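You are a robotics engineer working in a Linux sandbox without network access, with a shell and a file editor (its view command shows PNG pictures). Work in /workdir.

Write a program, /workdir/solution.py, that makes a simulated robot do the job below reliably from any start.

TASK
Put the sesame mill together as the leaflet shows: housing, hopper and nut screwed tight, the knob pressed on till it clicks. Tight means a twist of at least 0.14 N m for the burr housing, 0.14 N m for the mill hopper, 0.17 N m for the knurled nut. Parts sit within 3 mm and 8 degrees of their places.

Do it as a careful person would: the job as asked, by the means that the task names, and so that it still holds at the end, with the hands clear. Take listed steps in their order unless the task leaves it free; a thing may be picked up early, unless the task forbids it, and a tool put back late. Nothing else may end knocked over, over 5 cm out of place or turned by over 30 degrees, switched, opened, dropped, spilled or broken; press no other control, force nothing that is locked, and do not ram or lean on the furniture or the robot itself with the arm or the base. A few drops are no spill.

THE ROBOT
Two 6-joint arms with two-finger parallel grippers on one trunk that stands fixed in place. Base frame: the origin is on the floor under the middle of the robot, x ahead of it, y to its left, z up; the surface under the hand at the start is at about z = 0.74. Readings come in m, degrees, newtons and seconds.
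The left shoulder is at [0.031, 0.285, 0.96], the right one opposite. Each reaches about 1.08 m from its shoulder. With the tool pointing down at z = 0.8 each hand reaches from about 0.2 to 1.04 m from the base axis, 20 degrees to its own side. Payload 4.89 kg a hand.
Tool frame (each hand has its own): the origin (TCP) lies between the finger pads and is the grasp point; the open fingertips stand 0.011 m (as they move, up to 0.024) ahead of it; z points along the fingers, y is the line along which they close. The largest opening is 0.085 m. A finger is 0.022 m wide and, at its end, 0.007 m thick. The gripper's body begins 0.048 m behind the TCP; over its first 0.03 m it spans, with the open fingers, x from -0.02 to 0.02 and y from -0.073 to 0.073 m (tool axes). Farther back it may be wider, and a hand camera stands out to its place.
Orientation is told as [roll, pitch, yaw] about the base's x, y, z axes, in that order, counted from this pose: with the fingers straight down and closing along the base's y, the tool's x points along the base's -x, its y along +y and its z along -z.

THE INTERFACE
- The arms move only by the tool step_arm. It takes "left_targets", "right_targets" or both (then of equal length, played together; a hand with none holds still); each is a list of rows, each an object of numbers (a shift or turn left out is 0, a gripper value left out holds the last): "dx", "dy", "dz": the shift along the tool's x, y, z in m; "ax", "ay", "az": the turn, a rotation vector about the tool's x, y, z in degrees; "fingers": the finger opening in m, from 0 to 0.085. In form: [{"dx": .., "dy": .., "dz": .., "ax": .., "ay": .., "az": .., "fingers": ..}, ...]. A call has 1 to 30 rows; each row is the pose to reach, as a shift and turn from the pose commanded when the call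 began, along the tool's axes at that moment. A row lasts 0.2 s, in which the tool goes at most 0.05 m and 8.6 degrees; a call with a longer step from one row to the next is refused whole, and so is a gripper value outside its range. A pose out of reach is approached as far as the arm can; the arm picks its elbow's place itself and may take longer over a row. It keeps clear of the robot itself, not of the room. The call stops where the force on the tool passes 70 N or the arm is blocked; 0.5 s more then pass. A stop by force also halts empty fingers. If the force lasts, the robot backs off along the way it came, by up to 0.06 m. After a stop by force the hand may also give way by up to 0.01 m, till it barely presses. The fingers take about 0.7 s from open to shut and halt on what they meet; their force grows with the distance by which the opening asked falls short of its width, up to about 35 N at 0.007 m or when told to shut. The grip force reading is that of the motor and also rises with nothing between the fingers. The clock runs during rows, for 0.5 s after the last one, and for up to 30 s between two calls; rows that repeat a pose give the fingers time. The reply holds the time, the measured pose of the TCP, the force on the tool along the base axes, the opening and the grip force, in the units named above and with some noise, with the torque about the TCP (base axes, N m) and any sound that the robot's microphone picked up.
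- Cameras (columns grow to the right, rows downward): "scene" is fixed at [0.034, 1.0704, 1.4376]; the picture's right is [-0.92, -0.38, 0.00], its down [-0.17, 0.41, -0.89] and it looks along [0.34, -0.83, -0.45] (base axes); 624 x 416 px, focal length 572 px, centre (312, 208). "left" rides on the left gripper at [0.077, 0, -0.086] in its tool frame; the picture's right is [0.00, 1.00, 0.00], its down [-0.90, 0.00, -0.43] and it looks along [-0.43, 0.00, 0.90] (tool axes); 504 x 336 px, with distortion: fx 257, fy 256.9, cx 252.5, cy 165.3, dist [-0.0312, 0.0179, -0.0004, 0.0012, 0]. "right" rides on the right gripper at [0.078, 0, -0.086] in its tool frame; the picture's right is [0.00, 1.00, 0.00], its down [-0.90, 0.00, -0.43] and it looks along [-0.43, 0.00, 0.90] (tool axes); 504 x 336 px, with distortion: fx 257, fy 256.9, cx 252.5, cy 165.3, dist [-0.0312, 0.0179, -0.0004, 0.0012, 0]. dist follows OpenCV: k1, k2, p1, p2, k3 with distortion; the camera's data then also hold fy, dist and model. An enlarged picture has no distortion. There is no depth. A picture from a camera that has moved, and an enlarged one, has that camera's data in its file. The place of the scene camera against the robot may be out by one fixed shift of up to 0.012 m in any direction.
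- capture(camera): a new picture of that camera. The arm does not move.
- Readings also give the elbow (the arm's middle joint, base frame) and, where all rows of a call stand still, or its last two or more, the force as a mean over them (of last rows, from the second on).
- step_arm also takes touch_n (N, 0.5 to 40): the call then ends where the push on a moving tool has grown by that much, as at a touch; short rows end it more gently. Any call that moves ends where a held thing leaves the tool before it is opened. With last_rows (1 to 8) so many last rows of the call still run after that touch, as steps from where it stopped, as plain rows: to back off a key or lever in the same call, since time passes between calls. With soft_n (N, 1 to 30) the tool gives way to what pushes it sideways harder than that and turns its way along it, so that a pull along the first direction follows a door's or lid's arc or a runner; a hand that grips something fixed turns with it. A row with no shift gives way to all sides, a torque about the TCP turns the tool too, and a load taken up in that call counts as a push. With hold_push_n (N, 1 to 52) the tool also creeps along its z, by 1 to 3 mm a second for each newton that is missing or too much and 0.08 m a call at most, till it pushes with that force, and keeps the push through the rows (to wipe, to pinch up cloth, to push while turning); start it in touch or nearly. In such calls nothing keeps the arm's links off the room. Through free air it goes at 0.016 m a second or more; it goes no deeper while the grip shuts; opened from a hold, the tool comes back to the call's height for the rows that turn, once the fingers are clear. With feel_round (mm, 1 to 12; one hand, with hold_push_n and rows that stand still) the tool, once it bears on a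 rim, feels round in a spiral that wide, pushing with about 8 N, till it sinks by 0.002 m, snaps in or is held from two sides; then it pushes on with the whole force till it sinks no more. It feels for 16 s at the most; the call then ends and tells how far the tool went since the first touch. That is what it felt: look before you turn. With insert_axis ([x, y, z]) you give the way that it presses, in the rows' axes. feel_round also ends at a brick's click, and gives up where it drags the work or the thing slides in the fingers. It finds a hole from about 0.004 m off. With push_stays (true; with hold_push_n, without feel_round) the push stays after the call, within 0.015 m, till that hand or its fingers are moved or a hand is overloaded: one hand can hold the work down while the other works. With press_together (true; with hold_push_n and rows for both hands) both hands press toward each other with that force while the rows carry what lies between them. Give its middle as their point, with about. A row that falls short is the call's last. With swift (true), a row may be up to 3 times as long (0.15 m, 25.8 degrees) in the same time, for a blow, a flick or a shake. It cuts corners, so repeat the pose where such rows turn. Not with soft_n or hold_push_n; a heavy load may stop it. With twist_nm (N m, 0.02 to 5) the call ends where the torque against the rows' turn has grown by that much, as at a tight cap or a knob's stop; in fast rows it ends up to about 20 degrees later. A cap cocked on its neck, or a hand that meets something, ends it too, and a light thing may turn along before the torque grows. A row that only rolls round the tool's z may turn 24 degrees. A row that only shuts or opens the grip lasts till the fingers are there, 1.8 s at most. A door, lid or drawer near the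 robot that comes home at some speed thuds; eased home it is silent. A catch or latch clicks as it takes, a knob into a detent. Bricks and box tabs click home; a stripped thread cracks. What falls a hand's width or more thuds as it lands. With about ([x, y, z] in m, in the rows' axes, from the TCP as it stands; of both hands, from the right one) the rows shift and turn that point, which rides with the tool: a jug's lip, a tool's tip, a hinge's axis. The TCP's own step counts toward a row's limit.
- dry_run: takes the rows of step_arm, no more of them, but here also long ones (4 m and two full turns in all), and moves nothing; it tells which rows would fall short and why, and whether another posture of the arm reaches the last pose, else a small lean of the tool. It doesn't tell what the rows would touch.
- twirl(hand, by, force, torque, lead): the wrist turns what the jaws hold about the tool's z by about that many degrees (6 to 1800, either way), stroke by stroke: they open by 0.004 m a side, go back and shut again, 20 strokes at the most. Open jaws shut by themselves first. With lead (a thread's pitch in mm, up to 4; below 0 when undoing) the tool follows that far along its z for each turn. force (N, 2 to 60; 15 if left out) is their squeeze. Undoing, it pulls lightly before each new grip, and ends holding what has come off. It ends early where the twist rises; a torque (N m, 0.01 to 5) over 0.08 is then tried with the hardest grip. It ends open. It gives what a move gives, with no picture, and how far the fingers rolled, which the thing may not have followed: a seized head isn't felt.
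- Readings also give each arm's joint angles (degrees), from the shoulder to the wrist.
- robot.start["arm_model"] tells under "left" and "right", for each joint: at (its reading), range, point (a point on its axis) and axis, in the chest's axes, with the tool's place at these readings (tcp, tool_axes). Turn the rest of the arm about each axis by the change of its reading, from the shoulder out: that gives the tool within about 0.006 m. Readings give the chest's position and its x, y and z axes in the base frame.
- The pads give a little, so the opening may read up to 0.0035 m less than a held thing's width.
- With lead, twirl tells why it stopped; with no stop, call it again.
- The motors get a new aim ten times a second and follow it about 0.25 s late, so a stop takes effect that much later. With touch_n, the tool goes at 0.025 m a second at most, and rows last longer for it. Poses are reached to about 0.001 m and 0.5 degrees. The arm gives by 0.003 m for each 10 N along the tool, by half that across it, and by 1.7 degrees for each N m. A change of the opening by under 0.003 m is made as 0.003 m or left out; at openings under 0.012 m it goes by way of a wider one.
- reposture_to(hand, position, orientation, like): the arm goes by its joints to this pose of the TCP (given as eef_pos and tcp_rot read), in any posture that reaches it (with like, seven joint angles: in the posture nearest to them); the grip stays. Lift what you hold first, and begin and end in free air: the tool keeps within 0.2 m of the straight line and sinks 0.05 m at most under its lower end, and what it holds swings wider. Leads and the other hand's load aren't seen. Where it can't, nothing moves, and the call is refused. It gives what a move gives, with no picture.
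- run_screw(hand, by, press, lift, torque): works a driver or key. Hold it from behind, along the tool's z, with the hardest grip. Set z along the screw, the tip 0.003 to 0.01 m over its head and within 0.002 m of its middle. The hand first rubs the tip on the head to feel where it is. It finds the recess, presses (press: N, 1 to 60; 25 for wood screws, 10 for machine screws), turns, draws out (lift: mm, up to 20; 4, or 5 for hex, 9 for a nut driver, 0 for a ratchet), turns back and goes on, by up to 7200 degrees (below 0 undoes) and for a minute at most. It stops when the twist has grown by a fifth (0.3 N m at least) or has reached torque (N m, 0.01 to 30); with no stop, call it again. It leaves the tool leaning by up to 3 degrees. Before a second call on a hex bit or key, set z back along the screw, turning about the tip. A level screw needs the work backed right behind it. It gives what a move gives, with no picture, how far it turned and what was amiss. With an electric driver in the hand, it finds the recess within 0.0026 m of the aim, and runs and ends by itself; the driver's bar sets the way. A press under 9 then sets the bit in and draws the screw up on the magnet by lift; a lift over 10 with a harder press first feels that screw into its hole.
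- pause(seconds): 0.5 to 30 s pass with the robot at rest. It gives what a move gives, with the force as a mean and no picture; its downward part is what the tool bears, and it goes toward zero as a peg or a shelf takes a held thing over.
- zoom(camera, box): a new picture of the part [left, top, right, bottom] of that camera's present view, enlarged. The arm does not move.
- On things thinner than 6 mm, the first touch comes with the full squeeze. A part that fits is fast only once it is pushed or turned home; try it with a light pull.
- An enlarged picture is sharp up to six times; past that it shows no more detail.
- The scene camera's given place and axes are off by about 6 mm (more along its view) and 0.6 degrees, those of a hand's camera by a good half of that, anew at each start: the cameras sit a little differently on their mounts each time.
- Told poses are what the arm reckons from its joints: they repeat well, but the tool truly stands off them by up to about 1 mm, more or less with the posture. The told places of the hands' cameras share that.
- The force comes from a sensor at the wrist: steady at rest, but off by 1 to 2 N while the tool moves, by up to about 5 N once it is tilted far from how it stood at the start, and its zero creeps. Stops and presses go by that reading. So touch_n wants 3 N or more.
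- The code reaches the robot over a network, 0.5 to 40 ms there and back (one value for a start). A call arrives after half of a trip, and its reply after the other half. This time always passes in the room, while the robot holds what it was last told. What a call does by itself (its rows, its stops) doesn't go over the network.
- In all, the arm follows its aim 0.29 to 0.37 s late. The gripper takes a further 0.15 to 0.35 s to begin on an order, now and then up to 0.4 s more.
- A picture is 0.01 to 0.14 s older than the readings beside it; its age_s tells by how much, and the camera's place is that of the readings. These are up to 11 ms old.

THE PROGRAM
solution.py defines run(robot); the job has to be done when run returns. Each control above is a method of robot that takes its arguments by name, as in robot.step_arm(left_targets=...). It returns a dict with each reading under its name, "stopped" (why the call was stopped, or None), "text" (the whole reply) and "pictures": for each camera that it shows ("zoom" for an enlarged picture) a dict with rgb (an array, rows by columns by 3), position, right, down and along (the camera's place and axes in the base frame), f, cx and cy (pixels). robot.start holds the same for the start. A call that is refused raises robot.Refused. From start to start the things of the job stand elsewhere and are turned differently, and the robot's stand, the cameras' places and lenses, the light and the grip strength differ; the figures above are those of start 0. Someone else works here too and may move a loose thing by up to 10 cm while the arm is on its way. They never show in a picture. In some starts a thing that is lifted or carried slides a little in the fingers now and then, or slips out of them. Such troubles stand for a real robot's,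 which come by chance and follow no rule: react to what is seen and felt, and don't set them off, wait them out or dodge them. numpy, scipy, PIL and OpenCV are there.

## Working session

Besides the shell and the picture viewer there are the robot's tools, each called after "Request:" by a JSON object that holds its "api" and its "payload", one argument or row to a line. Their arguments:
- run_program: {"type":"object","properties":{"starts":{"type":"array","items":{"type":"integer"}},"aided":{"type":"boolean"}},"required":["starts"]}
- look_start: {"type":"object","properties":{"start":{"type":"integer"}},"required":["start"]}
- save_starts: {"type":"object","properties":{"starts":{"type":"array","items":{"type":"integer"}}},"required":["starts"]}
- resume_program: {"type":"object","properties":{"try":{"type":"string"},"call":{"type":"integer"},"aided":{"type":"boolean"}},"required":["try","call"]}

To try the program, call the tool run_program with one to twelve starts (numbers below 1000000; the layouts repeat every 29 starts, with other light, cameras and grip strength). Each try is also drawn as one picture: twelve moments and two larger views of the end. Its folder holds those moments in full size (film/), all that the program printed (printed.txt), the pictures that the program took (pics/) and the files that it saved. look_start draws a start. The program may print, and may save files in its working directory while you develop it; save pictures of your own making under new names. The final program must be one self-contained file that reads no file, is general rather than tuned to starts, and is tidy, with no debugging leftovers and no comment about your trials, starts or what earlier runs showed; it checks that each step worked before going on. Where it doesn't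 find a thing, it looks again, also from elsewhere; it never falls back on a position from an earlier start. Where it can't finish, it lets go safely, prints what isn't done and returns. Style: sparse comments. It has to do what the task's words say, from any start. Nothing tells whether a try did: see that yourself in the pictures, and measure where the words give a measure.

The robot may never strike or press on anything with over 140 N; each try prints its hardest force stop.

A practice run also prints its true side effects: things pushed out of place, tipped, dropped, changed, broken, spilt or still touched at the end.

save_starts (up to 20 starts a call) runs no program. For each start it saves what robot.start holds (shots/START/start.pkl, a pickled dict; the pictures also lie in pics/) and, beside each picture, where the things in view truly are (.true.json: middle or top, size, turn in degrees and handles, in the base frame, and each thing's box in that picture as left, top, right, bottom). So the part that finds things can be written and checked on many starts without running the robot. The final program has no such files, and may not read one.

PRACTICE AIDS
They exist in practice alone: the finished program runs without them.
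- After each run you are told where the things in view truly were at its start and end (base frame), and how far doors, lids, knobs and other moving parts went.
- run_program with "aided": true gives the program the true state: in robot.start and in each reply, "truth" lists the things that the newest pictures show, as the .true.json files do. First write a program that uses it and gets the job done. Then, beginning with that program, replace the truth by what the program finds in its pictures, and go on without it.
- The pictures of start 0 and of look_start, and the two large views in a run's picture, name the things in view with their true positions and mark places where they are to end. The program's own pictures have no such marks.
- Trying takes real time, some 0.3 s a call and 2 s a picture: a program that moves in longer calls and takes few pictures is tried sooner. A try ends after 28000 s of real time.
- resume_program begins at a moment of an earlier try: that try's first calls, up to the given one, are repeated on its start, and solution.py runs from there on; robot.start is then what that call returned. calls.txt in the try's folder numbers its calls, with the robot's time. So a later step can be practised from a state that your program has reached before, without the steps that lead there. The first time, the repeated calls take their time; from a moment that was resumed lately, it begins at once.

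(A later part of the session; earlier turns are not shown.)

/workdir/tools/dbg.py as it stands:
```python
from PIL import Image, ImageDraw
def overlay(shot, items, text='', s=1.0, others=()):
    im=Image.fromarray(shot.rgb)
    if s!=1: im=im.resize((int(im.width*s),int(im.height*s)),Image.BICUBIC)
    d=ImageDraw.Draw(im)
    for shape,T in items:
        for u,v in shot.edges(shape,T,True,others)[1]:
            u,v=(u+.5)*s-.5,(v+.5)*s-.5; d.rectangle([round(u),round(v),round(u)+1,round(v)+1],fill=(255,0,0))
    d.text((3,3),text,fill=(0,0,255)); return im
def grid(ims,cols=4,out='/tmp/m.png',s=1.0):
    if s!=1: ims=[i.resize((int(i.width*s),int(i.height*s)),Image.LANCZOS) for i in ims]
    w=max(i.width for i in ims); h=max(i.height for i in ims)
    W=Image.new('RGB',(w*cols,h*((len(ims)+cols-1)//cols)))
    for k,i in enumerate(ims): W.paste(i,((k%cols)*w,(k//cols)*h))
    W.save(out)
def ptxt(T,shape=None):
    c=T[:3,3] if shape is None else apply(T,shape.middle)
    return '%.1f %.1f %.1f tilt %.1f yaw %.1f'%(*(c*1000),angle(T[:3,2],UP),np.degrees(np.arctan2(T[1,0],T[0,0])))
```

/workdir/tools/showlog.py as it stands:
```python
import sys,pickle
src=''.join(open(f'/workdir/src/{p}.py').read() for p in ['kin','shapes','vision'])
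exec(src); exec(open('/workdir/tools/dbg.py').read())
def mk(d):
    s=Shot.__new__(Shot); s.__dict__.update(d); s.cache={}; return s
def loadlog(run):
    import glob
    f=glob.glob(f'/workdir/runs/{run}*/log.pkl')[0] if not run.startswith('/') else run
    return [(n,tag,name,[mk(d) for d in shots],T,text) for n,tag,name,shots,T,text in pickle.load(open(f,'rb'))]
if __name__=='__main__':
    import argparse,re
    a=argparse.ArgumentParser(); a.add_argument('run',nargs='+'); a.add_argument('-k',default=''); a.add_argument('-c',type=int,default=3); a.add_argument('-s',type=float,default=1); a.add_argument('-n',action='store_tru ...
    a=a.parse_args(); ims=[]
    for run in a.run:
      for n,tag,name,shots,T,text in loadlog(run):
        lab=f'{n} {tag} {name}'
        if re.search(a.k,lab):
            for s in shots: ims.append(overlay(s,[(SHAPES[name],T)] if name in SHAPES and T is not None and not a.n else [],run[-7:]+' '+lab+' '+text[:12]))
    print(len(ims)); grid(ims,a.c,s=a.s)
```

Request:
{"api": "run_program", "payload": {
  "starts": [60,63,70,74,75,77,82,62]
}}

```text
start 60: the program ran to its end; ended at 1065 s after 613 calls; force stops 0; side effects: none; picture: runs/039_start60/film.png
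truly, at the start (base frame, m): mill cup middle [0.655, 0.056, 0.763], turned 99.0 degrees; mill shaft middle [0.646, 0.276, 0.803], turned -89.0 degrees; cone burr middle [0.599, 0.35, 0.762], turned -104.0 degrees; ring burr middle [0.601, 0.157, 0.752], turned 14.0 degrees; spacer sleeve middle [0.869, 0.288, 0.762], turned 46.0 degrees; hopper lid middle [0.486, -0.383, 0.757], turned -143.0 degrees; mill crank middle [0.639, -0.205, 0.768], turned -80.0 degrees; burr housing middle [0.387, 0.36, 0.758], turned -56.0 degrees; mill hopper middle [0.789, -0.252, 0.765], turned 94.0 degrees; knurled nut middle [0.585, -0.195, 0.757], turned -102.0 degrees; crank knob middle [0.523, -0.031, 0.752], turned -53.0 degrees; crank board middle [0.557, -0.258, 0.749], turned -80.0 degrees; burr board middle [0.555, 0.355, 0.752], turned -89.0 degrees
truly, at the end (base frame, m): mill cup middle [0.656, 0.056, 0.763], turned 93.0 degrees; ring burr middle [0.656, 0.056, 0.804], turned -78.0 degrees; spacer sleeve middle [0.656, 0.057, 0.841], turned -50.0 degrees; hopper lid middle [0.656, 0.056, 0.852], turned -144.0 degrees; mill crank middle [0.655, 0.089, 0.872], turned 91.0 degrees; burr housing middle [0.656, 0.056, 0.793], turned -77.0 degrees; mill hopper middle [0.656, 0.056, 0.825], turned 18.0 degrees; knurled nut middle [0.655, 0.058, 0.884], turned 84.0 degrees; crank knob middle [0.654, 0.124, 0.881], turned -39.0 degrees; burr board middle [0.555, 0.355, 0.752], turned -89.0 degrees; napkin middle [0.662, -0.694, 0.763], its own corners [[0.67, -0.71, 0.74], [0.753, -0.678, 0.741], [0.602, -0.675, 0.793], [0.567, -0.651, 0.741]], 15% lying open
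Again: the nut was not gripped.
Again: the nut is not where it was.
Again: the knob does not go into its place.
The mill is put together.
end t=1065 calls=613

start 63: the program ran to its end; ended at 903 s after 536 calls; force stops 0; side effects: none; picture: runs/039_start63/film.png
truly, at the start (base frame, m): mill cup middle [0.507, 0.007, 0.763], turned 83.0 degrees; mill shaft middle [0.473, 0.169, 0.803], turned -90.0 degrees; cone burr middle [0.434, 0.282, 0.762], turned 95.0 degrees; ring burr middle [0.319, 0.199, 0.761], turned 111.0 degrees; spacer sleeve middle [0.255, 0.23, 0.771], turned 70.0 degrees; hopper lid middle [0.501, -0.366, 0.757], turned -101.0 degrees; mill crank middle [0.508, -0.268, 0.768], turned -90.0 degrees; burr housing middle [0.511, 0.385, 0.762], turned -159.0 degrees; mill hopper middle [0.282, -0.175, 0.77], turned 131.0 degrees; knurled nut middle [0.379, -0.332, 0.757], turned -118.0 degrees; crank knob middle [0.404, -0.2, 0.761], turned -175.0 degrees; mill leaflet middle [0.729, -0.099, 0.873], turned -100.0 degrees; crank board middle [0.418, -0.306, 0.749], turned -90.0 degrees; burr board middle [0.384, 0.249, 0.752], turned -90.0 degrees
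truly, at the end (base frame, m): mill cup middle [0.51, 0.005, 0.763], turned 43.0 degrees; ring burr middle [0.51, 0.005, 0.804], turned 86.0 degrees; spacer sleeve middle [0.51, 0.006, 0.841], turned 57.0 degrees; hopper lid middle [0.509, 0.005, 0.852], turned -112.0 degrees; mill crank middle [0.508, 0.038, 0.872], turned 93.0 degrees; burr housing middle [0.51, 0.005, 0.793], turned 84.0 degrees; mill hopper middle [0.51, 0.005, 0.825], turned 62.0 degrees; knurled nut middle [0.51, 0.007, 0.884], turned 85.0 degrees; crank knob middle [0.506, 0.072, 0.881], turned -74.0 degrees; napkin middle [0.512, -0.794, 0.763], its own corners [[0.52, -0.81, 0.74], [0.603, -0.778, 0.741], [0.453, -0.775, 0.793], [0.418, -0.75, 0.741]], 15% lying open; crank board middle [0.418, -0.306, 0.749], turned -90.0 degrees; burr board middle [0.384, 0.249, 0.752], turned -90.0 degrees
[240] held sleeve (320.4 229.8 768.9 t7.6>171 y-1.4) SLID match 0.82 (15.5 -0.7 -50.8 t30.0>-180 y0.3) -> (20.6 -1.2 -48.9 t37.7>178 y-1.4) kept 0.65
The mill is put together.
end t=903 calls=536

start 70: the program ran to its end; ended at 1819 s after 1093 calls; force stops 0; side effects: none; picture: runs/039_start70/film.png
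truly, at the start (base frame, m): mill cup middle [0.435, -0.056, 0.763], turned 152.0 degrees; mill shaft middle [0.527, 0.108, 0.803], turned -91.0 degrees; cone burr middle [0.433, 0.231, 0.762], turned -36.0 degrees; ring burr middle [0.514, 0.183, 0.761], turned 29.0 degrees; spacer sleeve middle [0.561, 0.34, 0.747], turned 178.0 degrees; hopper lid middle [0.28, -0.411, 0.757], turned 112.0 degrees; mill crank middle [0.493, -0.35, 0.768], turned -90.0 degrees; burr housing middle [0.289, 0.251, 0.762], turned -48.0 degrees; mill hopper middle [0.599, -0.4, 0.765], turned 27.0 degrees; knurled nut middle [0.442, -0.373, 0.757], turned -45.0 degrees; crank knob middle [0.402, -0.469, 0.761], turned 17.0 degrees; crank board middle [0.403, -0.387, 0.749], turned -90.0 degrees; mill leaflet middle [0.717, -0.105, 0.873], turned -92.0 degrees; burr board middle [0.438, 0.189, 0.752], turned -91.0 degrees
truly, at the end (base frame, m): mill cup middle [0.442, -0.06, 0.763], turned 149.0 degrees; ring burr middle [0.443, -0.06, 0.804], turned 77.0 degrees; spacer sleeve middle [0.443, -0.059, 0.841], turned -104.0 degrees; hopper lid middle [0.443, -0.059, 0.852], turned 155.0 degrees; mill crank middle [0.445, -0.027, 0.865], turned 86.0 degrees; burr housing middle [0.442, -0.06, 0.793], turned -102.0 degrees; mill hopper middle [0.442, -0.06, 0.825], turned -44.0 degrees; knurled nut middle [0.443, -0.058, 0.884], turned -2.0 degrees; crank knob middle [0.394, -0.47, 0.764], turned -82.0 degrees; crank board middle [0.403, -0.388, 0.749], turned -90.0 degrees; napkin middle [0.512, -0.844, 0.763], its own corners [[0.521, -0.86, 0.74], [0.603, -0.828, 0.741], [0.453, -0.825, 0.793], [0.418, -0.8, 0.741]], 15% lying open
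[133] STOP 0.0009 0.0852 stopped in row 10 (left hand): the held thing left the tool; the commanded pose is now the measured one
Again: the housing slipped out.
Again: the shaft does not go into its place.
[304] held sleeve (563.6 340.1 762.6 t1.2>164 y31.0) SLID match 0.40 (22.0 0.0 -32.8 t58.2>-180 y-179.2) -> (19.2 0.1 -32.1 t57.5>-179 y-178.4) kept 0
[353] held hopper (417.7 -4.3 899.7 t0.6>-75 y110.4) SLID match 0.65 (-0.1 -0.2 -49.3 t0.4>149 y0.1) -> (-0.2 -0.2 -55.3 t0.7>171 y0.1) kept 0.26
[392] STOP 0.0264 0.0184 stopped in row 15 (right hand): the held thing left the tool; the commanded pose is now the measured one
Again: the lid slipped out.
[427] held lid (501.9 -60.1 900.8 t0.4>175 y-179.6) SLID match 0.79 (-0.8 0.1 -27.8 t0.0>166 y-179.8) -> (-0.9 -0.1 -31.4 t0.4>169 y-179.6) kept 0.27
[428] STOP 0.0264 0.0316 stopped in row 7 (right hand): the held thing left the tool; the commanded pose is now the measured one
[428] SOUND heard: thud
Again: the lid slipped out.
[484] STOP 0.0264 0.0 stopped in row 7 (right hand): the held thing left the tool; the commanded pose is now the measured one
[484] SOUND heard: thud
Again: the crank slipped out.
[541] STOP 0.0264 0.0 stopped in row 11 (right hand): the held thing left the tool; the commanded pose is now the measured one
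[541] SOUND heard: thud
Again: the nut slipped out.
Again: the knob does not go into its place.
[825] held knob (502.2 10.1 911.1 t0.2>-18 y0.2) SLID match 0.77 (0.6 -0.6 -35.4 t0.1>45 y-0.1) -> (0.7 -0.1 -33.7 t0.3>12 y0.1) kept 0.41
Again: the knob does not go into its place.
[877] held knob (397.2 -469.4 769.5 t0.1>87 y-0.0) SLID match 0.78 (-0.2 -0.1 -36.1 t0.3>180 y-0.1) -> (-0.1 -0.1 -34.2 t0.2>153 y-0.1) kept 0.34
Again: the knob does not go into its place.
Again: the knob does not go into its place.
Again: the knob does not go into its place.
Again: the knob does not go into its place.
[1052] held knob (395.1 -469.6 775.2 t0.7>-159 y-0.1) SLID match 0.58 (-0.6 -0.2 -34.3 t0.3>96 y0.0) -> (0.5 -0.1 -28.0 t0.7>170 y0.3) kept 0.10
Again: the knob does not go into its place.
Not finished: the knob does not go into its place. Not done: knob.
end t=1819 calls=1093

start 74: the program ran to its end; ended at 926 s after 538 calls; force stops 0; side effects: none; picture: runs/039_start74/film.png
truly, at the start (base frame, m): mill cup middle [0.458, 0.007, 0.763], turned 109.0 degrees; mill shaft middle [0.545, 0.292, 0.803], turned -95.0 degrees; cone burr middle [0.514, 0.394, 0.762], turned 65.0 degrees; ring burr middle [0.352, 0.453, 0.761], turned 4.0 degrees; spacer sleeve middle [0.578, 0.522, 0.747], turned 174.0 degrees; hopper lid middle [0.318, -0.031, 0.748], turned 131.0 degrees; mill crank middle [0.562, -0.21, 0.768], turned -87.0 degrees; burr housing middle [0.316, 0.152, 0.755], turned 171.0 degrees; mill hopper middle [0.575, 0.018, 0.765], turned -166.0 degrees; knurled nut middle [0.421, -0.293, 0.757], turned -21.0 degrees; crank knob middle [0.517, -0.374, 0.761], turned -115.0 degrees; crank board middle [0.474, -0.253, 0.749], turned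 -87.0 degrees; burr board middle [0.463, 0.38, 0.752], turned -95.0 degrees; mill leaflet middle [0.75, -0.006, 0.873], turned -85.0 degrees
truly, at the end (base frame, m): mill cup middle [0.456, 0.006, 0.763], turned 102.0 degrees; mill shaft middle [0.456, 0.007, 0.833], turned -114.0 degrees; cone burr middle [0.456, 0.006, 0.806], turned 67.0 degrees; ring burr middle [0.456, 0.006, 0.804], turned -92.0 degrees; spacer sleeve middle [0.456, 0.007, 0.841], turned -51.0 degrees; hopper lid middle [0.456, 0.006, 0.852], turned 127.0 degrees; mill crank middle [0.457, 0.039, 0.872], turned 89.0 degrees; burr housing middle [0.456, 0.006, 0.793], turned 88.0 degrees; mill hopper middle [0.456, 0.006, 0.825], turned 120.0 degrees; knurled nut middle [0.456, 0.008, 0.884], turned 165.0 degrees; crank knob middle [0.457, 0.074, 0.881], turned -112.0 degrees; napkin middle [0.562, -0.694, 0.763], its own corners [[0.57, -0.71, 0.74], [0.653, -0.678, 0.741], [0.502, -0.675, 0.793], [0.467, -0.651, 0.741]], 15% lying open; burr board middle [0.463, 0.38, 0.752], turned -95.0 degrees; crank board middle [0.474, -0.253, 0.749], turned -87.0 degrees
The mill is put together.
end t=926 calls=538

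start 75: the program ran to its end; ended at 847 s after 493 calls; force stops 0; side effects: none; picture: runs/039_start75/film.png
truly, at the start (base frame, m): mill cup middle [0.461, -0.017, 0.763], turned 28.0 degrees; mill shaft middle [0.539, 0.138, 0.803], turned -95.0 degrees; cone burr middle [0.451, 0.278, 0.762], turned -82.0 degrees; ring burr middle [0.317, 0.018, 0.752], turned -179.0 degrees; spacer sleeve middle [0.296, 0.279, 0.747], turned 89.0 degrees; hopper lid middle [0.34, -0.265, 0.757], turned 168.0 degrees; mill crank middle [0.568, -0.313, 0.768], turned -92.0 degrees; burr housing middle [0.606, 0.226, 0.762], turned -21.0 degrees; mill hopper middle [0.565, -0.476, 0.774], turned 91.0 degrees; knurled nut middle [0.442, -0.301, 0.757], turned -9.0 degrees; crank knob middle [0.472, -0.173, 0.752], turned -7.0 degrees; burr board middle [0.455, 0.225, 0.752], turned -95.0 degrees; crank board middle [0.476, -0.348, 0.749], turned -92.0 degrees; mill leaflet middle [0.767, -0.039, 0.873], turned -87.0 degrees
truly, at the end (base frame, m): mill cup middle [0.459, -0.017, 0.763], turned 27.0 degrees; mill shaft middle [0.459, -0.016, 0.833], turned -119.0 degrees; cone burr middle [0.459, -0.017, 0.806], turned -116.0 degrees; ring burr middle [0.46, -0.017, 0.804], turned 95.0 degrees; spacer sleeve middle [0.459, -0.016, 0.841], turned 164.0 degrees; hopper lid middle [0.459, -0.016, 0.852], turned 166.0 degrees; mill crank middle [0.461, 0.016, 0.872], turned 86.0 degrees; burr housing middle [0.459, -0.017, 0.793], turned -85.0 degrees; mill hopper middle [0.459, -0.017, 0.825], turned 19.0 degrees; knurled nut middle [0.459, -0.015, 0.884], turned 165.0 degrees; crank knob middle [0.464, 0.051, 0.881], turned -27.0 degrees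; crank board middle [0.476, -0.348, 0.749], turned -92.0 degrees; napkin middle [0.562, -0.794, 0.763], its own corners [[0.57, -0.81, 0.74], [0.653, -0.778, 0.741], [0.503, -0.775, 0.793], [0.468, -0.75, 0.741]], 15% lying open
The mill is put together.
end t=847 calls=493

start 77: the program ran to its end; ended at 973 s after 582 calls; force stops 0; side effects: none; picture: runs/039_start77/film.png
truly, at the start (base frame, m): mill cup middle [0.522, 0.039, 0.763], turned 178.0 degrees; mill shaft middle [0.576, 0.254, 0.803], turned -89.0 degrees; cone burr middle [0.514, 0.301, 0.762], turned -146.0 degrees; ring burr middle [0.412, 0.194, 0.759], turned -62.0 degrees; spacer sleeve middle [0.572, 0.284, 0.771], turned 123.0 degrees; hopper lid middle [0.388, -0.242, 0.757], turned -104.0 degrees; mill crank middle [0.547, -0.225, 0.768], turned -97.0 degrees; burr housing middle [0.336, 0.278, 0.762], turned 21.0 degrees; mill hopper middle [0.414, -0.03, 0.765], turned 22.0 degrees; knurled nut middle [0.467, -0.296, 0.757], turned -51.0 degrees; crank knob middle [0.336, -0.159, 0.761], turned -146.0 degrees; mill leaflet middle [0.762, 0.031, 0.873], turned -88.0 degrees; burr board middle [0.483, 0.332, 0.752], turned -89.0 degrees; crank board middle [0.453, -0.252, 0.749], turned -97.0 degrees
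truly, at the end (base frame, m): mill cup middle [0.522, 0.038, 0.763], turned 176.0 degrees; cone burr middle [0.522, 0.039, 0.806], turned -166.0 degrees; ring burr middle [0.523, 0.038, 0.804], turned -41.0 degrees; spacer sleeve middle [0.522, 0.039, 0.841], turned 105.0 degrees; hopper lid middle [0.523, 0.039, 0.852], turned -93.0 degrees; mill crank middle [0.521, 0.072, 0.872], turned 93.0 degrees; burr housing middle [0.522, 0.038, 0.793], turned -42.0 degrees; mill hopper middle [0.522, 0.038, 0.825], turned -53.0 degrees; knurled nut middle [0.522, 0.041, 0.884], turned 145.0 degrees; crank knob middle [0.519, 0.107, 0.881], turned 129.0 degrees; napkin middle [0.562, -0.694, 0.763], its own corners [[0.57, -0.71, 0.74], [0.653, -0.678, 0.741], [0.502, -0.675, 0.793], [0.467, -0.651, 0.741]], 15% lying open; burr board middle [0.484, 0.332, 0.752], turned -89.0 degrees; crank board middle [0.453, -0.252, 0.749], turned -97.0 degrees
[211] STOP 0.0238 0.0853 stopped in row 8 (left hand): the held thing left the tool; the commanded pose is now the measured one
Again: the ring slipped out.
[245] STOP 0.0 0.0853 stopped in row 5 (left hand): the held thing left the tool; the commanded pose is now the measured one
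[245] SOUND heard: thud
Again: the ring slipped out.
[329] held hopper (503.7 93.0 902.3 t1.7>-62 y110.4) SLID match 0.53 (-0.3 0.4 -49.6 t0.3>136 y-0.1) -> (0.6 -0.6 -52.1 t2.0>-179 y0.6) kept 0.34
The mill is put together.
end t=974 calls=582

start 82: the program ran to its end; ended at 826 s after 494 calls; force stops 0; side effects: none; picture: runs/039_start82/film.png
truly, at the start (base frame, m): mill cup middle [0.503, -0.06, 0.763], turned -118.0 degrees; mill shaft middle [0.556, 0.154, 0.803], turned -91.0 degrees; cone burr middle [0.419, 0.273, 0.762], turned -82.0 degrees; ring burr middle [0.46, 0.446, 0.752], turned -130.0 degrees; spacer sleeve middle [0.507, 0.112, 0.771], turned 103.0 degrees; hopper lid middle [0.558, -0.172, 0.753], turned -162.0 degrees; mill crank middle [0.569, -0.285, 0.768], turned -88.0 degrees; burr housing middle [0.58, 0.081, 0.76], turned -121.0 degrees; mill hopper middle [0.331, -0.428, 0.772], turned 174.0 degrees; knurled nut middle [0.466, -0.381, 0.757], turned -11.0 degrees; crank knob middle [0.411, -0.499, 0.752], turned -118.0 degrees; mill leaflet middle [0.782, -0.002, 0.873], turned -87.0 degrees; crank board middle [0.48, -0.326, 0.749], turned -88.0 degrees; burr board middle [0.468, 0.236, 0.752], turned -91.0 degrees
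truly, at the end (base frame, m): mill cup middle [0.502, -0.059, 0.763], turned -122.0 degrees; mill shaft middle [0.502, -0.058, 0.833], turned -108.0 degrees; ring burr middle [0.502, -0.059, 0.804], turned 166.0 degrees; spacer sleeve middle [0.502, -0.058, 0.841], turned 86.0 degrees; hopper lid middle [0.501, -0.058, 0.852], turned -164.0 degrees; mill crank middle [0.501, -0.025, 0.872], turned 90.0 degrees; burr housing middle [0.502, -0.059, 0.793], turned 166.0 degrees; mill hopper middle [0.502, -0.059, 0.825], turned 102.0 degrees; knurled nut middle [0.501, -0.057, 0.884], turned 173.0 degrees; crank knob middle [0.501, 0.009, 0.881], turned -81.0 degrees; crank board middle [0.48, -0.326, 0.749], turned -88.0 degrees; napkin middle [0.562, -0.794, 0.763], its own corners [[0.57, -0.81, 0.74], [0.653, -0.778, 0.741], [0.503, -0.775, 0.793], [0.468, -0.75, 0.741]], 15% lying open
The mill is put together.
end t=826 calls=494

start 62: the program ran to its end; ended at 861 s after 512 calls; force stops 0; side effects: none; picture: runs/039_start62/film.png
truly, at the start (base frame, m): mill cup middle [0.617, -0.103, 0.763], turned 136.0 degrees; mill shaft middle [0.668, 0.084, 0.803], turned -94.0 degrees; cone burr middle [0.536, 0.185, 0.762], turned 124.0 degrees; ring burr middle [0.67, 0.141, 0.761], turned -41.0 degrees; spacer sleeve middle [0.619, 0.077, 0.771], turned 145.0 degrees; hopper lid middle [0.46, -0.182, 0.748], turned -151.0 degrees; mill crank middle [0.639, -0.375, 0.768], turned -75.0 degrees; burr housing middle [0.41, 0.284, 0.755], turned 91.0 degrees; mill hopper middle [0.623, -0.571, 0.771], turned 99.0 degrees; knurled nut middle [0.541, -0.423, 0.757], turned -167.0 degrees; crank knob middle [0.611, -0.238, 0.752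], turned -166.0 degrees; burr board middle [0.583, 0.17, 0.752], turned -94.0 degrees; crank board middle [0.562, -0.436, 0.749], turned -75.0 degrees; mill leaflet middle [0.888, -0.152, 0.873], turned -85.0 degrees
truly, at the end (base frame, m): mill cup middle [0.614, -0.101, 0.763], turned 138.0 degrees; mill shaft middle [0.614, -0.1, 0.833], turned -118.0 degrees; ring burr middle [0.615, -0.101, 0.804], turned 22.0 degrees; spacer sleeve middle [0.615, -0.101, 0.841], turned 122.0 degrees; hopper lid middle [0.614, -0.101, 0.852], turned -152.0 degrees; mill crank middle [0.616, -0.068, 0.872], turned 86.0 degrees; burr housing middle [0.614, -0.101, 0.793], turned 22.0 degrees; mill hopper middle [0.614, -0.101, 0.825], turned 30.0 degrees; knurled nut middle [0.614, -0.099, 0.884], turned 5.0 degrees; crank knob middle [0.618, -0.034, 0.881], turned -171.0 degrees; crank board middle [0.562, -0.436, 0.749], turned -75.0 degrees
The mill is put together.
end t=861 calls=512
```

```bash
cd /workdir && sed -n '/pre_crank/,/pre_knob/p' runs/039_start70/trace.txt | grep -v "stroke\|glance" | cut -c1-200; sed -n '/pre_knob/,$p' runs/039_start70/trace.txt | cut -c1-170 | head -24
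```

```text
[471] snapshot pre_crank t=834
[475] locate crank (492.9 -318.4 759.4 t0.0>-156 y-90.4) match 0.76 0.74 free (493.2 -318.5 759.4 t2.1>177 y-90.7)
[482] gripped crank 0.0189 merit 14.3 (492.7 -318.0 786.6 t0.2>-154 y-90.2)
[484] STOP 0.0264 0.0 stopped in row 7 (right hand): the held thing left the tool; the commanded pose is now the measured one
[484] SOUND heard: thud
Again: the crank slipped out.
[507] locate crank (521.8 -264.6 750.6 t0.0>87 y-98.2) match 0.52 0.51 free (521.8 -265.2 750.6 t3.1>89 y179.3)
[514] gripped crank 0.0189 merit 18.0 (521.4 -265.6 777.0 t0.3>-8 y-98.0)
[518] mill lid (443.4 -60.6 843.6 t0.0>-81 y-90.2) match 0.83
[519] shaft tip (443.3 -61.1 779.1 t0.0>-22 y28.1) match 0.52
[520] held crank (443.9 -3.6 903.1 t5.7>-86 y84.8) kept match 0.62 (-1.1 0.4 -26.4 t0.3>-90 y-0.2) -> (-0.1 -0.0 -27.4 t5.9>-177 y-4.5) kept 0.29
[524] lowered crank left 0.3 palm -50.4 True [ 0.4 -1.2  1. ]
[527] snapshot pre_nut t=949
[532] locate nut (441.8 -373.0 748.7 t0.0>176 y-0.0) match 0.81 0.66 free (442.4 -373.1 748.4 t2.3>170 y-0.0)
[539] gripped nut 0.024 merit 17.6 (441.9 -372.3 775.8 t0.4>-153 y0.1)
[541] STOP 0.0264 0.0 stopped in row 11 (right hand): the held thing left the tool; the commanded pose is now the measured one
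[541] SOUND heard: thud
Again: the nut slipped out.
[611] locate nut (369.8 -349.6 760.6 t90.1>110 y-21.0) match 0.55 0.54 free (369.8 -349.6 760.6 t90.1>110 y-21.0)
stand up 15.659248328456242 (359.8 -322.9 773.9 t60.1>110 y110.5) (366.8 -341.7 748.9 t0.0>172 y119.9) (373.5 -353.2 777.4 t30.0>-60 y120.0)
[618] gripped nut 0.024 merit 17.2 (360.5 -323.1 773.7 t60.2>110 y110.9)
[621] held nut (367.4 -341.6 769.2 t2.2>-33 y118.4) kept match 0.62 (-2.6 0.6 -30.9 t29.9>-0 y-0.4) -> (-2.2 0.1 -30.6 t27.8>-2 y-2.0) kept 0.55
[629] locate nut (366.9 -342.2 748.8 t0.0>177 y-0.0) match 0.80 0.65 free (369.2 -342.0 746.1 t3.9>-170 y-0.0)
[636] gripped nut 0.024 merit 13.5 (366.7 -341.8 776.1 t0.2>90 y0.1)
[639] mill lid (443.4 -60.3 843.6 t0.0>-19 y-90.2) match 0.73
[640] shaft tip (443.4 -58.2 779.1 t0.0>-139 y32.0) match 0.46
[641] crank crank (443.4 -59.1 863.2 t6.7>89 y90.7) match 0.58
[642] held nut (438.3 -1.8 903.3 t0.7>-55 y94.7) kept match 0.67 (0.2 -0.3 -27.3 t0.2>-90 y-0.1) -> (0.3 -0.1 -27.4 t0.8>-166 y-0.2) kept 0.66
[646] lowered nut left 6.0 palm -62.4 True [ 0.5 -1.1  1.3]
[646] snapshot nut_on t=1124
[732] twists [0.14 0.26 0.23 0.18 0.27 0.16 0.24 0.29 0.2 ]
[737] snapshot pre_knob t=1294
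[737] snapshot pre_knob t=1294
[741] locate knob (414.3 -478.0 759.5 t84.3>144 y151.4) match 0.74 0.52 free (414.3 -478.0 759.5 t84.3>144 y151.4)
stand up 15.80327511459683 (400.0 -467.5 776.0 t0.0>-76 y-36.2) (402.2 -484.0 758.7 t83.0>90 y96.2) (402.2 -466.7 775.6 t1.3>-90 y-90.0)
[748] gripped knob 0.0236 merit 16.3 (399.7 -467.7 775.8 t0.1>143 y-36.6)
[751] held knob (401.3 -484.0 778.4 t82.3>90 y96.8) kept match 0.75 (17.8 0.5 -16.3 t84.2>-180 y-172.1) -> (17.7 0.1 -16.7 t83.7>-179 y-172.4) kept 0.73
[759] locate knob (401.9 -484.0 759.4 t83.6>90 y90.3) match 0.65 0.55 free (401.9 -484.0 759.4 t83.6>90 y90.3)
stand up 16.63138829528314 (401.9 -453.2 772.9 t58.6>90 y90.0) (401.9 -469.1 748.9 t0.0>-33 y90.0) (401.9 -479.1 781.0 t25.0>-90 y90.0)
[766] gripped knob 0.0236 merit 17.5 (401.1 -453.6 773.2 t58.5>90 y90.2)
[769] held knob (400.4 -468.7 769.0 t1.1>-51 y89.1) kept match 0.71 (-4.2 -0.7 -33.2 t25.1>-1 y0.0) -> (-3.2 0.1 -33.5 t23.9>-3 y-1.4) kept 0.55
[777] locate knob (401.4 -469.7 748.9 t0.0>137 y0.0) match 0.77 0.65 free (401.8 -469.7 748.8 t1.2>175 y0.0)
[784] gripped knob 0.0236 merit 16.4 (401.5 -469.4 784.7 t0.2>-27 y-0.2)
[787] mill lid (442.2 -59.7 843.6 t0.0>139 y-90.2) match 0.66
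[788] crank crank (442.9 -58.2 863.2 t5.5>88 y87.4) match 0.40
[789] held knob (500.7 8.5 911.5 t0.0>151 y0.1) kept match 0.77 (0.0 -0.3 -35.8 t0.2>153 y0.2) -> (0.1 -0.2 -35.8 t0.2>155 y0.2) kept 0.77
[793] lowered knob left 13.3 palm -50.3 True [ 0.7 -1.2  1.3]
[796] mill lid (442.2 -59.7 843.6 t0.0>143 y-90.2) match 0.67
[797] crank crank (442.9 -58.3 863.2 t5.9>87 y87.3) match 0.42
[798] held knob (503.5 8.9 910.3 t0.1>172 y0.1) kept match 0.76 (0.1 -0.2 -35.8 t0.2>155 y0.2) -> (0.1 -0.2 -35.7 t0.2>151 y0.2) kept 0.76
[802] lowered knob left 13.6 palm -49.8 True [ 0.7 -1.2  1.3]
[805] held knob (399.4 -469.4 768.1 t0.3>21 y0.1) kept match 0.77 (0.1 -0.2 -35.7 t0.2>151 y0.2) -> (0.1 -0.2 -35.7 t0.2>146 y0.2) kept 0.77
Again: the knob does not go into its place.
[813] locate knob (399.5 -469.1 749.1 t0.0>-180 y-0.0) match 0.79 0.62 free (400.2 -468.6 748.9 t2.3>-151 y-0.0)
[820] gripped knob 0.0236 merit 16.4 (398.8 -468.5 784.5 t0.1>-135 y0.1)
[823] mill lid (442.5 -59.6 843.6 t0.0>145 y-90.2) match 0.66
```

```bash
cd /workdir && sed -n '/pre_nut/,$p' runs/039_start60/trace.txt | grep -v "stroke" | cut -c1-190; grep -h "twists" runs/039*/trace.txt; grep -h "stroke 2[3-9]" runs/039*/trace.txt | awk '{print $3,$4,$6}' | tr '\n' ';'
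```

```text
[347] snapshot pre_nut t=620
[351] locate nut (585.0 -195.2 749.0 t0.0>-180 y-0.0) match 0.83 0.69 free (587.2 -195.0 746.3 t3.1>-179 y-0.0)
[358] gripped nut 0.0 merit 18.0 (585.4 -195.6 776.9 t0.3>45 y0.0)
Again: the nut was not gripped.
[364] locate nut (597.6 -175.3 767.1 t92.4>-72 y106.6) match 0.04 0.02 free (597.6 -175.3 767.1 t92.4>-72 y106.6)
Again: the nut is not where it was.
[388] glance nut (662.7 -214.0 749.4 t0.9>-164 y-0.1) nut 0.81 @0.6620,-0.2145,0.7579
[393] locate nut (662.4 -213.1 748.6 t0.0>169 y-0.0) match 0.82 0.56 free (662.9 -213.1 748.3 t2.1>-179 y-0.0)
stand up 11.575553054088607 (673.8 -210.0 778.1 t30.0>15 y15.0) (722.4 -213.1 740.4 t0.0>-14 y-0.0) (733.8 -210.0 770.0 t30.0>15 y15.0)
[400] gripped nut 0.0235 merit 11.7 (674.6 -210.3 778.5 t29.8>15 y15.2)
[403] held nut (722.3 -213.6 760.8 t1.3>3 y0.5) kept match 0.81 (4.0 0.5 -32.2 t29.8>180 y-17.4) -> (3.0 0.2 -32.5 t28.5>-179 y-16.6) kept 0.56
[411] locate nut (723.5 -213.1 740.6 t0.0>173 y-0.0) match 0.83 0.75 free (723.9 -213.1 740.4 t1.7>174 y-0.0)
[418] gripped nut 0.0235 merit 18.0 (723.7 -213.0 768.3 t0.2>0 y0.1)
[421] mill lid (657.3 55.7 844.1 t0.0>104 y-179.7) match 0.68
[422] shaft tip (657.0 57.2 779.7 t0.0>138 y33.2) match 0.45
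[423] crank crank (657.2 56.4 863.8 t5.0>96 y93.8) match 0.70
[424] held nut (652.6 113.3 904.8 t0.4>-33 y94.9) kept match 0.68 (-0.1 -0.1 -27.7 t0.2>180 y-0.1) -> (-0.2 0.2 -27.8 t0.6>176 y-0.1) kept 0.67
[426] lowered nut left 6.5 palm -62.8 True [-0.7 -0.7  1.1]
[426] snapshot nut_on t=745
[512] twists [0.15 0.26 0.17 0.18 0.13 0.28 0.25 0.29 0.22]
[517] snapshot pre_knob t=919
[522] locate knob (538.2 -31.0 751.0 t82.9>180 y-168.9) match 0.81 0.76 free (538.2 -31.0 751.0 t82.9>180 y-168.9)
stand up 17.411109821248747 (512.5 -30.9 770.2 t24.9>180 y-0.3) (523.3 -30.9 740.4 t0.0>116 y151.4) (537.1 -38.9 768.3 t58.0>-30 y-30.0)
[529] gripped knob 0.0235 merit 18.0 (512.3 -31.1 770.4 t25.1>180 y-0.2)
[532] held knob (523.1 -31.4 761.4 t0.4>1 y151.2) kept match 0.79 (15.2 0.2 -28.6 t57.8>180 y-177.5) -> (14.4 0.0 -28.7 t57.5>180 y-177.8) kept 0.49
[540] locate knob (523.3 -31.4 739.7 t0.0>95 y-0.0) match 0.81 0.76 free (523.3 -31.8 739.6 t1.1>101 y-0.0)
[547] gripped knob 0.0235 merit 18.0 (523.5 -31.4 775.0 t0.2>-154 y-0.2)
[550] mill lid (655.7 56.4 844.1 t0.0>133 y-179.7) match 0.64
[551] crank crank (655.4 56.6 863.9 t0.9>-100 y91.8) match 0.43
[552] held knob (710.2 124.3 911.3 t0.0>-68 y-0.1) kept match 0.73 (-0.4 -0.1 -35.4 t0.2>27 y0.2) -> (-0.3 0.1 -35.3 t0.2>27 y0.2) kept 0.73
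[556] lowered knob left -2.1 palm -57.6 False [-0.1 -0.5  5.1]
[559] mill lid (655.4 56.2 844.2 t0.0>129 y-179.7) match 0.65
[560] crank crank (655.1 56.7 863.9 t1.6>-94 y91.7) match 0.43
[561] held knob (710.4 125.4 911.4 t0.0>-128 y0.4) kept match 0.74 (-0.3 0.1 -35.3 t0.2>27 y0.2) -> (-0.3 0.1 -35.3 t0.2>28 y0.2) kept 0.74
[565] lowered knob left -2.8 palm -58.4 False [-0.5 -0.9  4.5]
[568] held knob (523.7 -30.4 758.9 t0.3>-170 y-0.4) kept match 0.68 (-0.3 0.1 -35.3 t0.2>28 y0.2) -> (-0.3 0.1 -35.3 t0.2>32 y0.2) kept 0.68
Again: the knob does not go into its place.
[576] locate knob (523.6 -30.3 739.8 t0.0>67 y-0.0) match 0.81 0.77 free (523.6 -30.5 739.8 t0.6>87 y-0.0)
[583] gripped knob 0.0235 merit 18.0 (523.4 -30.4 774.6 t0.1>180 y-0.3)
[586] mill lid (655.4 56.6 844.1 t0.0>163 y-179.7) match 0.66
[587] crank crank (655.2 57.2 863.9 t1.8>-93 y91.7) match 0.42
[588] held knob (711.4 123.3 910.8 t0.5>22 y0.1) kept match 0.74 (0.1 0.1 -34.8 t0.1>0 y0.3) -> (-0.5 0.1 -34.9 t0.5>19 y0.3) kept 0.63
[592] lowered knob left -2.8 palm -58.3 False [-0.2 -0.6  4.6]
[595] mill lid (655.5 56.5 844.1 t0.0>-119 y-179.7) match 0.65
[596] crank crank (655.2 56.7 863.9 t0.9>-99 y92.0) match 0.43
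[597] held knob (710.3 125.4 910.1 t0.3>4 y0.5) kept match 0.74 (-0.5 0.1 -34.9 t0.5>19 y0.3) -> (-0.5 0.1 -34.9 t0.5>19 y0.3) kept 0.74
[601] lowered knob left -1.6 palm -57.2 True [-0.8 -0.6  1.6]
[601] snapshot knob_on t=1043
[609] press 14 [-0.6  0.6 12.7] (653.7 125.8 918.4 t0.3>-160 y1.8) False
[610] SOUND heard: snap
[610] press 24 [-1.   3.3 24.6] (654.0 127.6 917.2 t0.7>-122 y1.8) True
The mill is put together.
end t=1065 calls=613
[512] twists [0.15 0.26 0.17 0.18 0.13 0.28 0.25 0.29 0.22]
[456] twists [0.32 0.27 0.16 0.25 0.28 0.28 0.39 0.26 0.4 ]
[480] twists [0.24 0.12 0.18 0.26 0.07 0.19 0.17 0.21 0.14 0.24 0.13 0.2  0.26 0.1  0.19 0.17 0.2  0.13]
[732] twists [0.14 0.26 0.23 0.18 0.27 0.16 0.24 0.29 0.2 ]
[483] twists [0.28 0.24 0.26 0.3  0.25 0.2  0.27 0.24 0.37]
[436] twists [0.38 0.25 0.3  0.38 0.28 0.29 0.34 0.27 0.41]
[526] twists [0.1  0.22 0.15 0.1  0.18 0.21 0.26 0.12 0.19 0.08 0.21 0.17 0.11 0.17 0.2  0.25 0.08 0.21]
[440] twists [0.28 0.16 0.27 0.3  0.12 0.25 0.2  0.26 0.19]
2323 False 0.4;2427 True -0.2;2326 False 0.2;2442 True -0.5;2325 False 0.3;2449 True -0.3;2326 False 0.6;2432 True -0.5;2325 False 0.1;2435 True -0.5;2328 False -0.1;2447 True 0.2;2324 False 0.1;2432 True -0.5;2324 False 0.2;2443 True -0.3;
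```

```bash
cd /workdir && for r in runs/03[3479]*; do sed -n '/pre_knob/,$p' $r/trace.txt | grep "crank crank\|lowered knob\|press 24" | head -3 | cut -d' ' -f2- | cut -c1-75 | tr '\n' '|'; echo $r; done | grep crank; python tools/showlog.py 039_start70 -k "^(475|507) locate" -c 4 -s 0.9; cp /tmp/m.png /tmp/a.png;  python tools/showlog.py 039_start60 039_start63 039_start70 -k "^(551|423|520|788|51[0-9]) (crank|held) crank" -c 4 -s 0.9; python -c "
from PIL import Image
ims=[Image.open(f'/tmp/{k}.png') for k in 'am']
im=Image.new('RGB',(ims[0].size[0],sum(i.size[1] for i in ims))); y=0
for i in ims: im.paste(i,(0,y)); y+=i.size[1]
im.save('/tmp/m.png')"
```

```text
crank crank (413.3 23.5 863.7 t1.0>-95 y92.9) match 0.74|lowered knob left -1.2 palm -59.1 True [-1.6 -1.3  1.8]|press 24 [-2.   2.6 23.6] (411.0 94.1 916.7 t0.8>-137 y2.8) True|runs/034_start15
crank crank (621.2 -77.1 864.3 t2.2>-95 y92.2) match 0.71|lowered knob left -2.1 palm -59.9 True [-0.2 -1.4  1.9]|press 24 [-0.2  3.9 22.4] (619.3 -6.7 916.0 t0.9>-106 y2.1) True|runs/034_start18
crank crank (805.1 27.6 863.4 t2.0>-50 y128.9) match 0.38|lowered knob left -1.4 palm -55.7 True [-0.2 -0.1  1.2]|press 24 [-3.   1.9 24. ] (762.9 82.3 916.5 t0.8>-134 y38.9) True|runs/037_start37
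crank crank (585.4 65.1 863.8 t0.9>-99 y89.5) match 0.42|lowered knob left -0.4 palm -58.3 True [ 0.4 -1.1  1.3]|press 24 [ 0.6  2.5 24.6] (588.5 136.1 916.0 t0.8>-120 y-0.5) True|runs/037_start38
crank crank (679.7 75.6 863.8 t1.6>-88 y96.8) match 0.43|lowered knob left -1.9 palm -58.5 True [ 0.2 -0.3  2. ]|press 24 [-0.5  3.  22.3] (671.7 145.0 916.7 t1.1>-121 y6.7) True|runs/037_start42
crank crank (456.9 -83.9 863.3 t1.0>-98 y90.6) match 0.43|lowered knob left -0.9 palm -57.8 True [-1.7 -0.5  2.3]|press 24 [-0.8  4.2 22.3] (457.3 -13.3 915.5 t0.7>-105 y1.0) True|runs/037_start50
crank crank (655.4 56.6 863.9 t0.9>-100 y91.8) match 0.43|lowered knob left -2.1 palm -57.6 False [-0.1 -0.5  5.1]|crank crank (655.1 56.7 863.9 t1.6>-94 y91.7) match 0.43|runs/039_start60
crank crank (614.8 -99.7 863.8 t1.2>-98 y87.5) match 0.40|lowered knob left -1.4 palm -58.1 True [0.4 0.7 1.6]|press 24 [ 0.4  5.2 21.9] (619.8 -28.7 915.6 t1.0>-87 y-2.9) True|runs/039_start62
crank crank (509.6 5.6 863.2 t1.9>-93 y93.0) match 0.40|lowered knob left -2.0 palm -59.5 True [ 0.2 -0.5  1.6]|press 24 [-0.2  4.2 22.2] (507.0 76.1 915.2 t1.1>-132 y3.0) True|runs/039_start63
crank crank (442.9 -58.2 863.2 t5.5>88 y87.4) match 0.40|lowered knob left 13.3 palm -50.3 True [ 0.7 -1.2  1.3]|crank crank (442.9 -58.3 863.2 t5.9>87 y87.3) match 0.42|runs/039_start70
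crank crank (455.7 6.7 863.8 t1.2>-102 y89.3) match 0.44|lowered knob left -1.4 palm -57.2 True [ 0.3 -0.9  2. ]|press 24 [ 0.3  4.9 19.2] (457.6 76.6 914.3 t0.7>-117 y-0.2) True|runs/039_start74
crank crank (459.1 -16.3 863.8 t0.8>-106 y86.5) match 0.42|lowered knob left -0.4 palm -57.3 True [ 0.2 -1.1  1.5]|press 24 [-0.3  2.3 23.6] (464.7 53.7 916.5 t0.3>-93 y-3.1) True|runs/039_start75
crank crank (522.1 38.7 864.0 t1.5>-97 y92.7) match 0.42|lowered knob left -2.1 palm -58.8 True [-0.2  0.1  1.2]|press 24 [-0.1  3.5 23.6] (519.3 109.4 916.1 t1.0>-124 y2.7) True|runs/039_start77
crank crank (500.9 -58.2 863.4 t0.3>-136 y90.3) match 0.44|lowered knob left -0.4 palm -55.1 True [-0.2 -0.2  1.6]|press 24 [-1.   3.8 25. ] (502.6 12.5 916.6 t0.5>-168 y0.3) True|runs/039_start82
4
5
```

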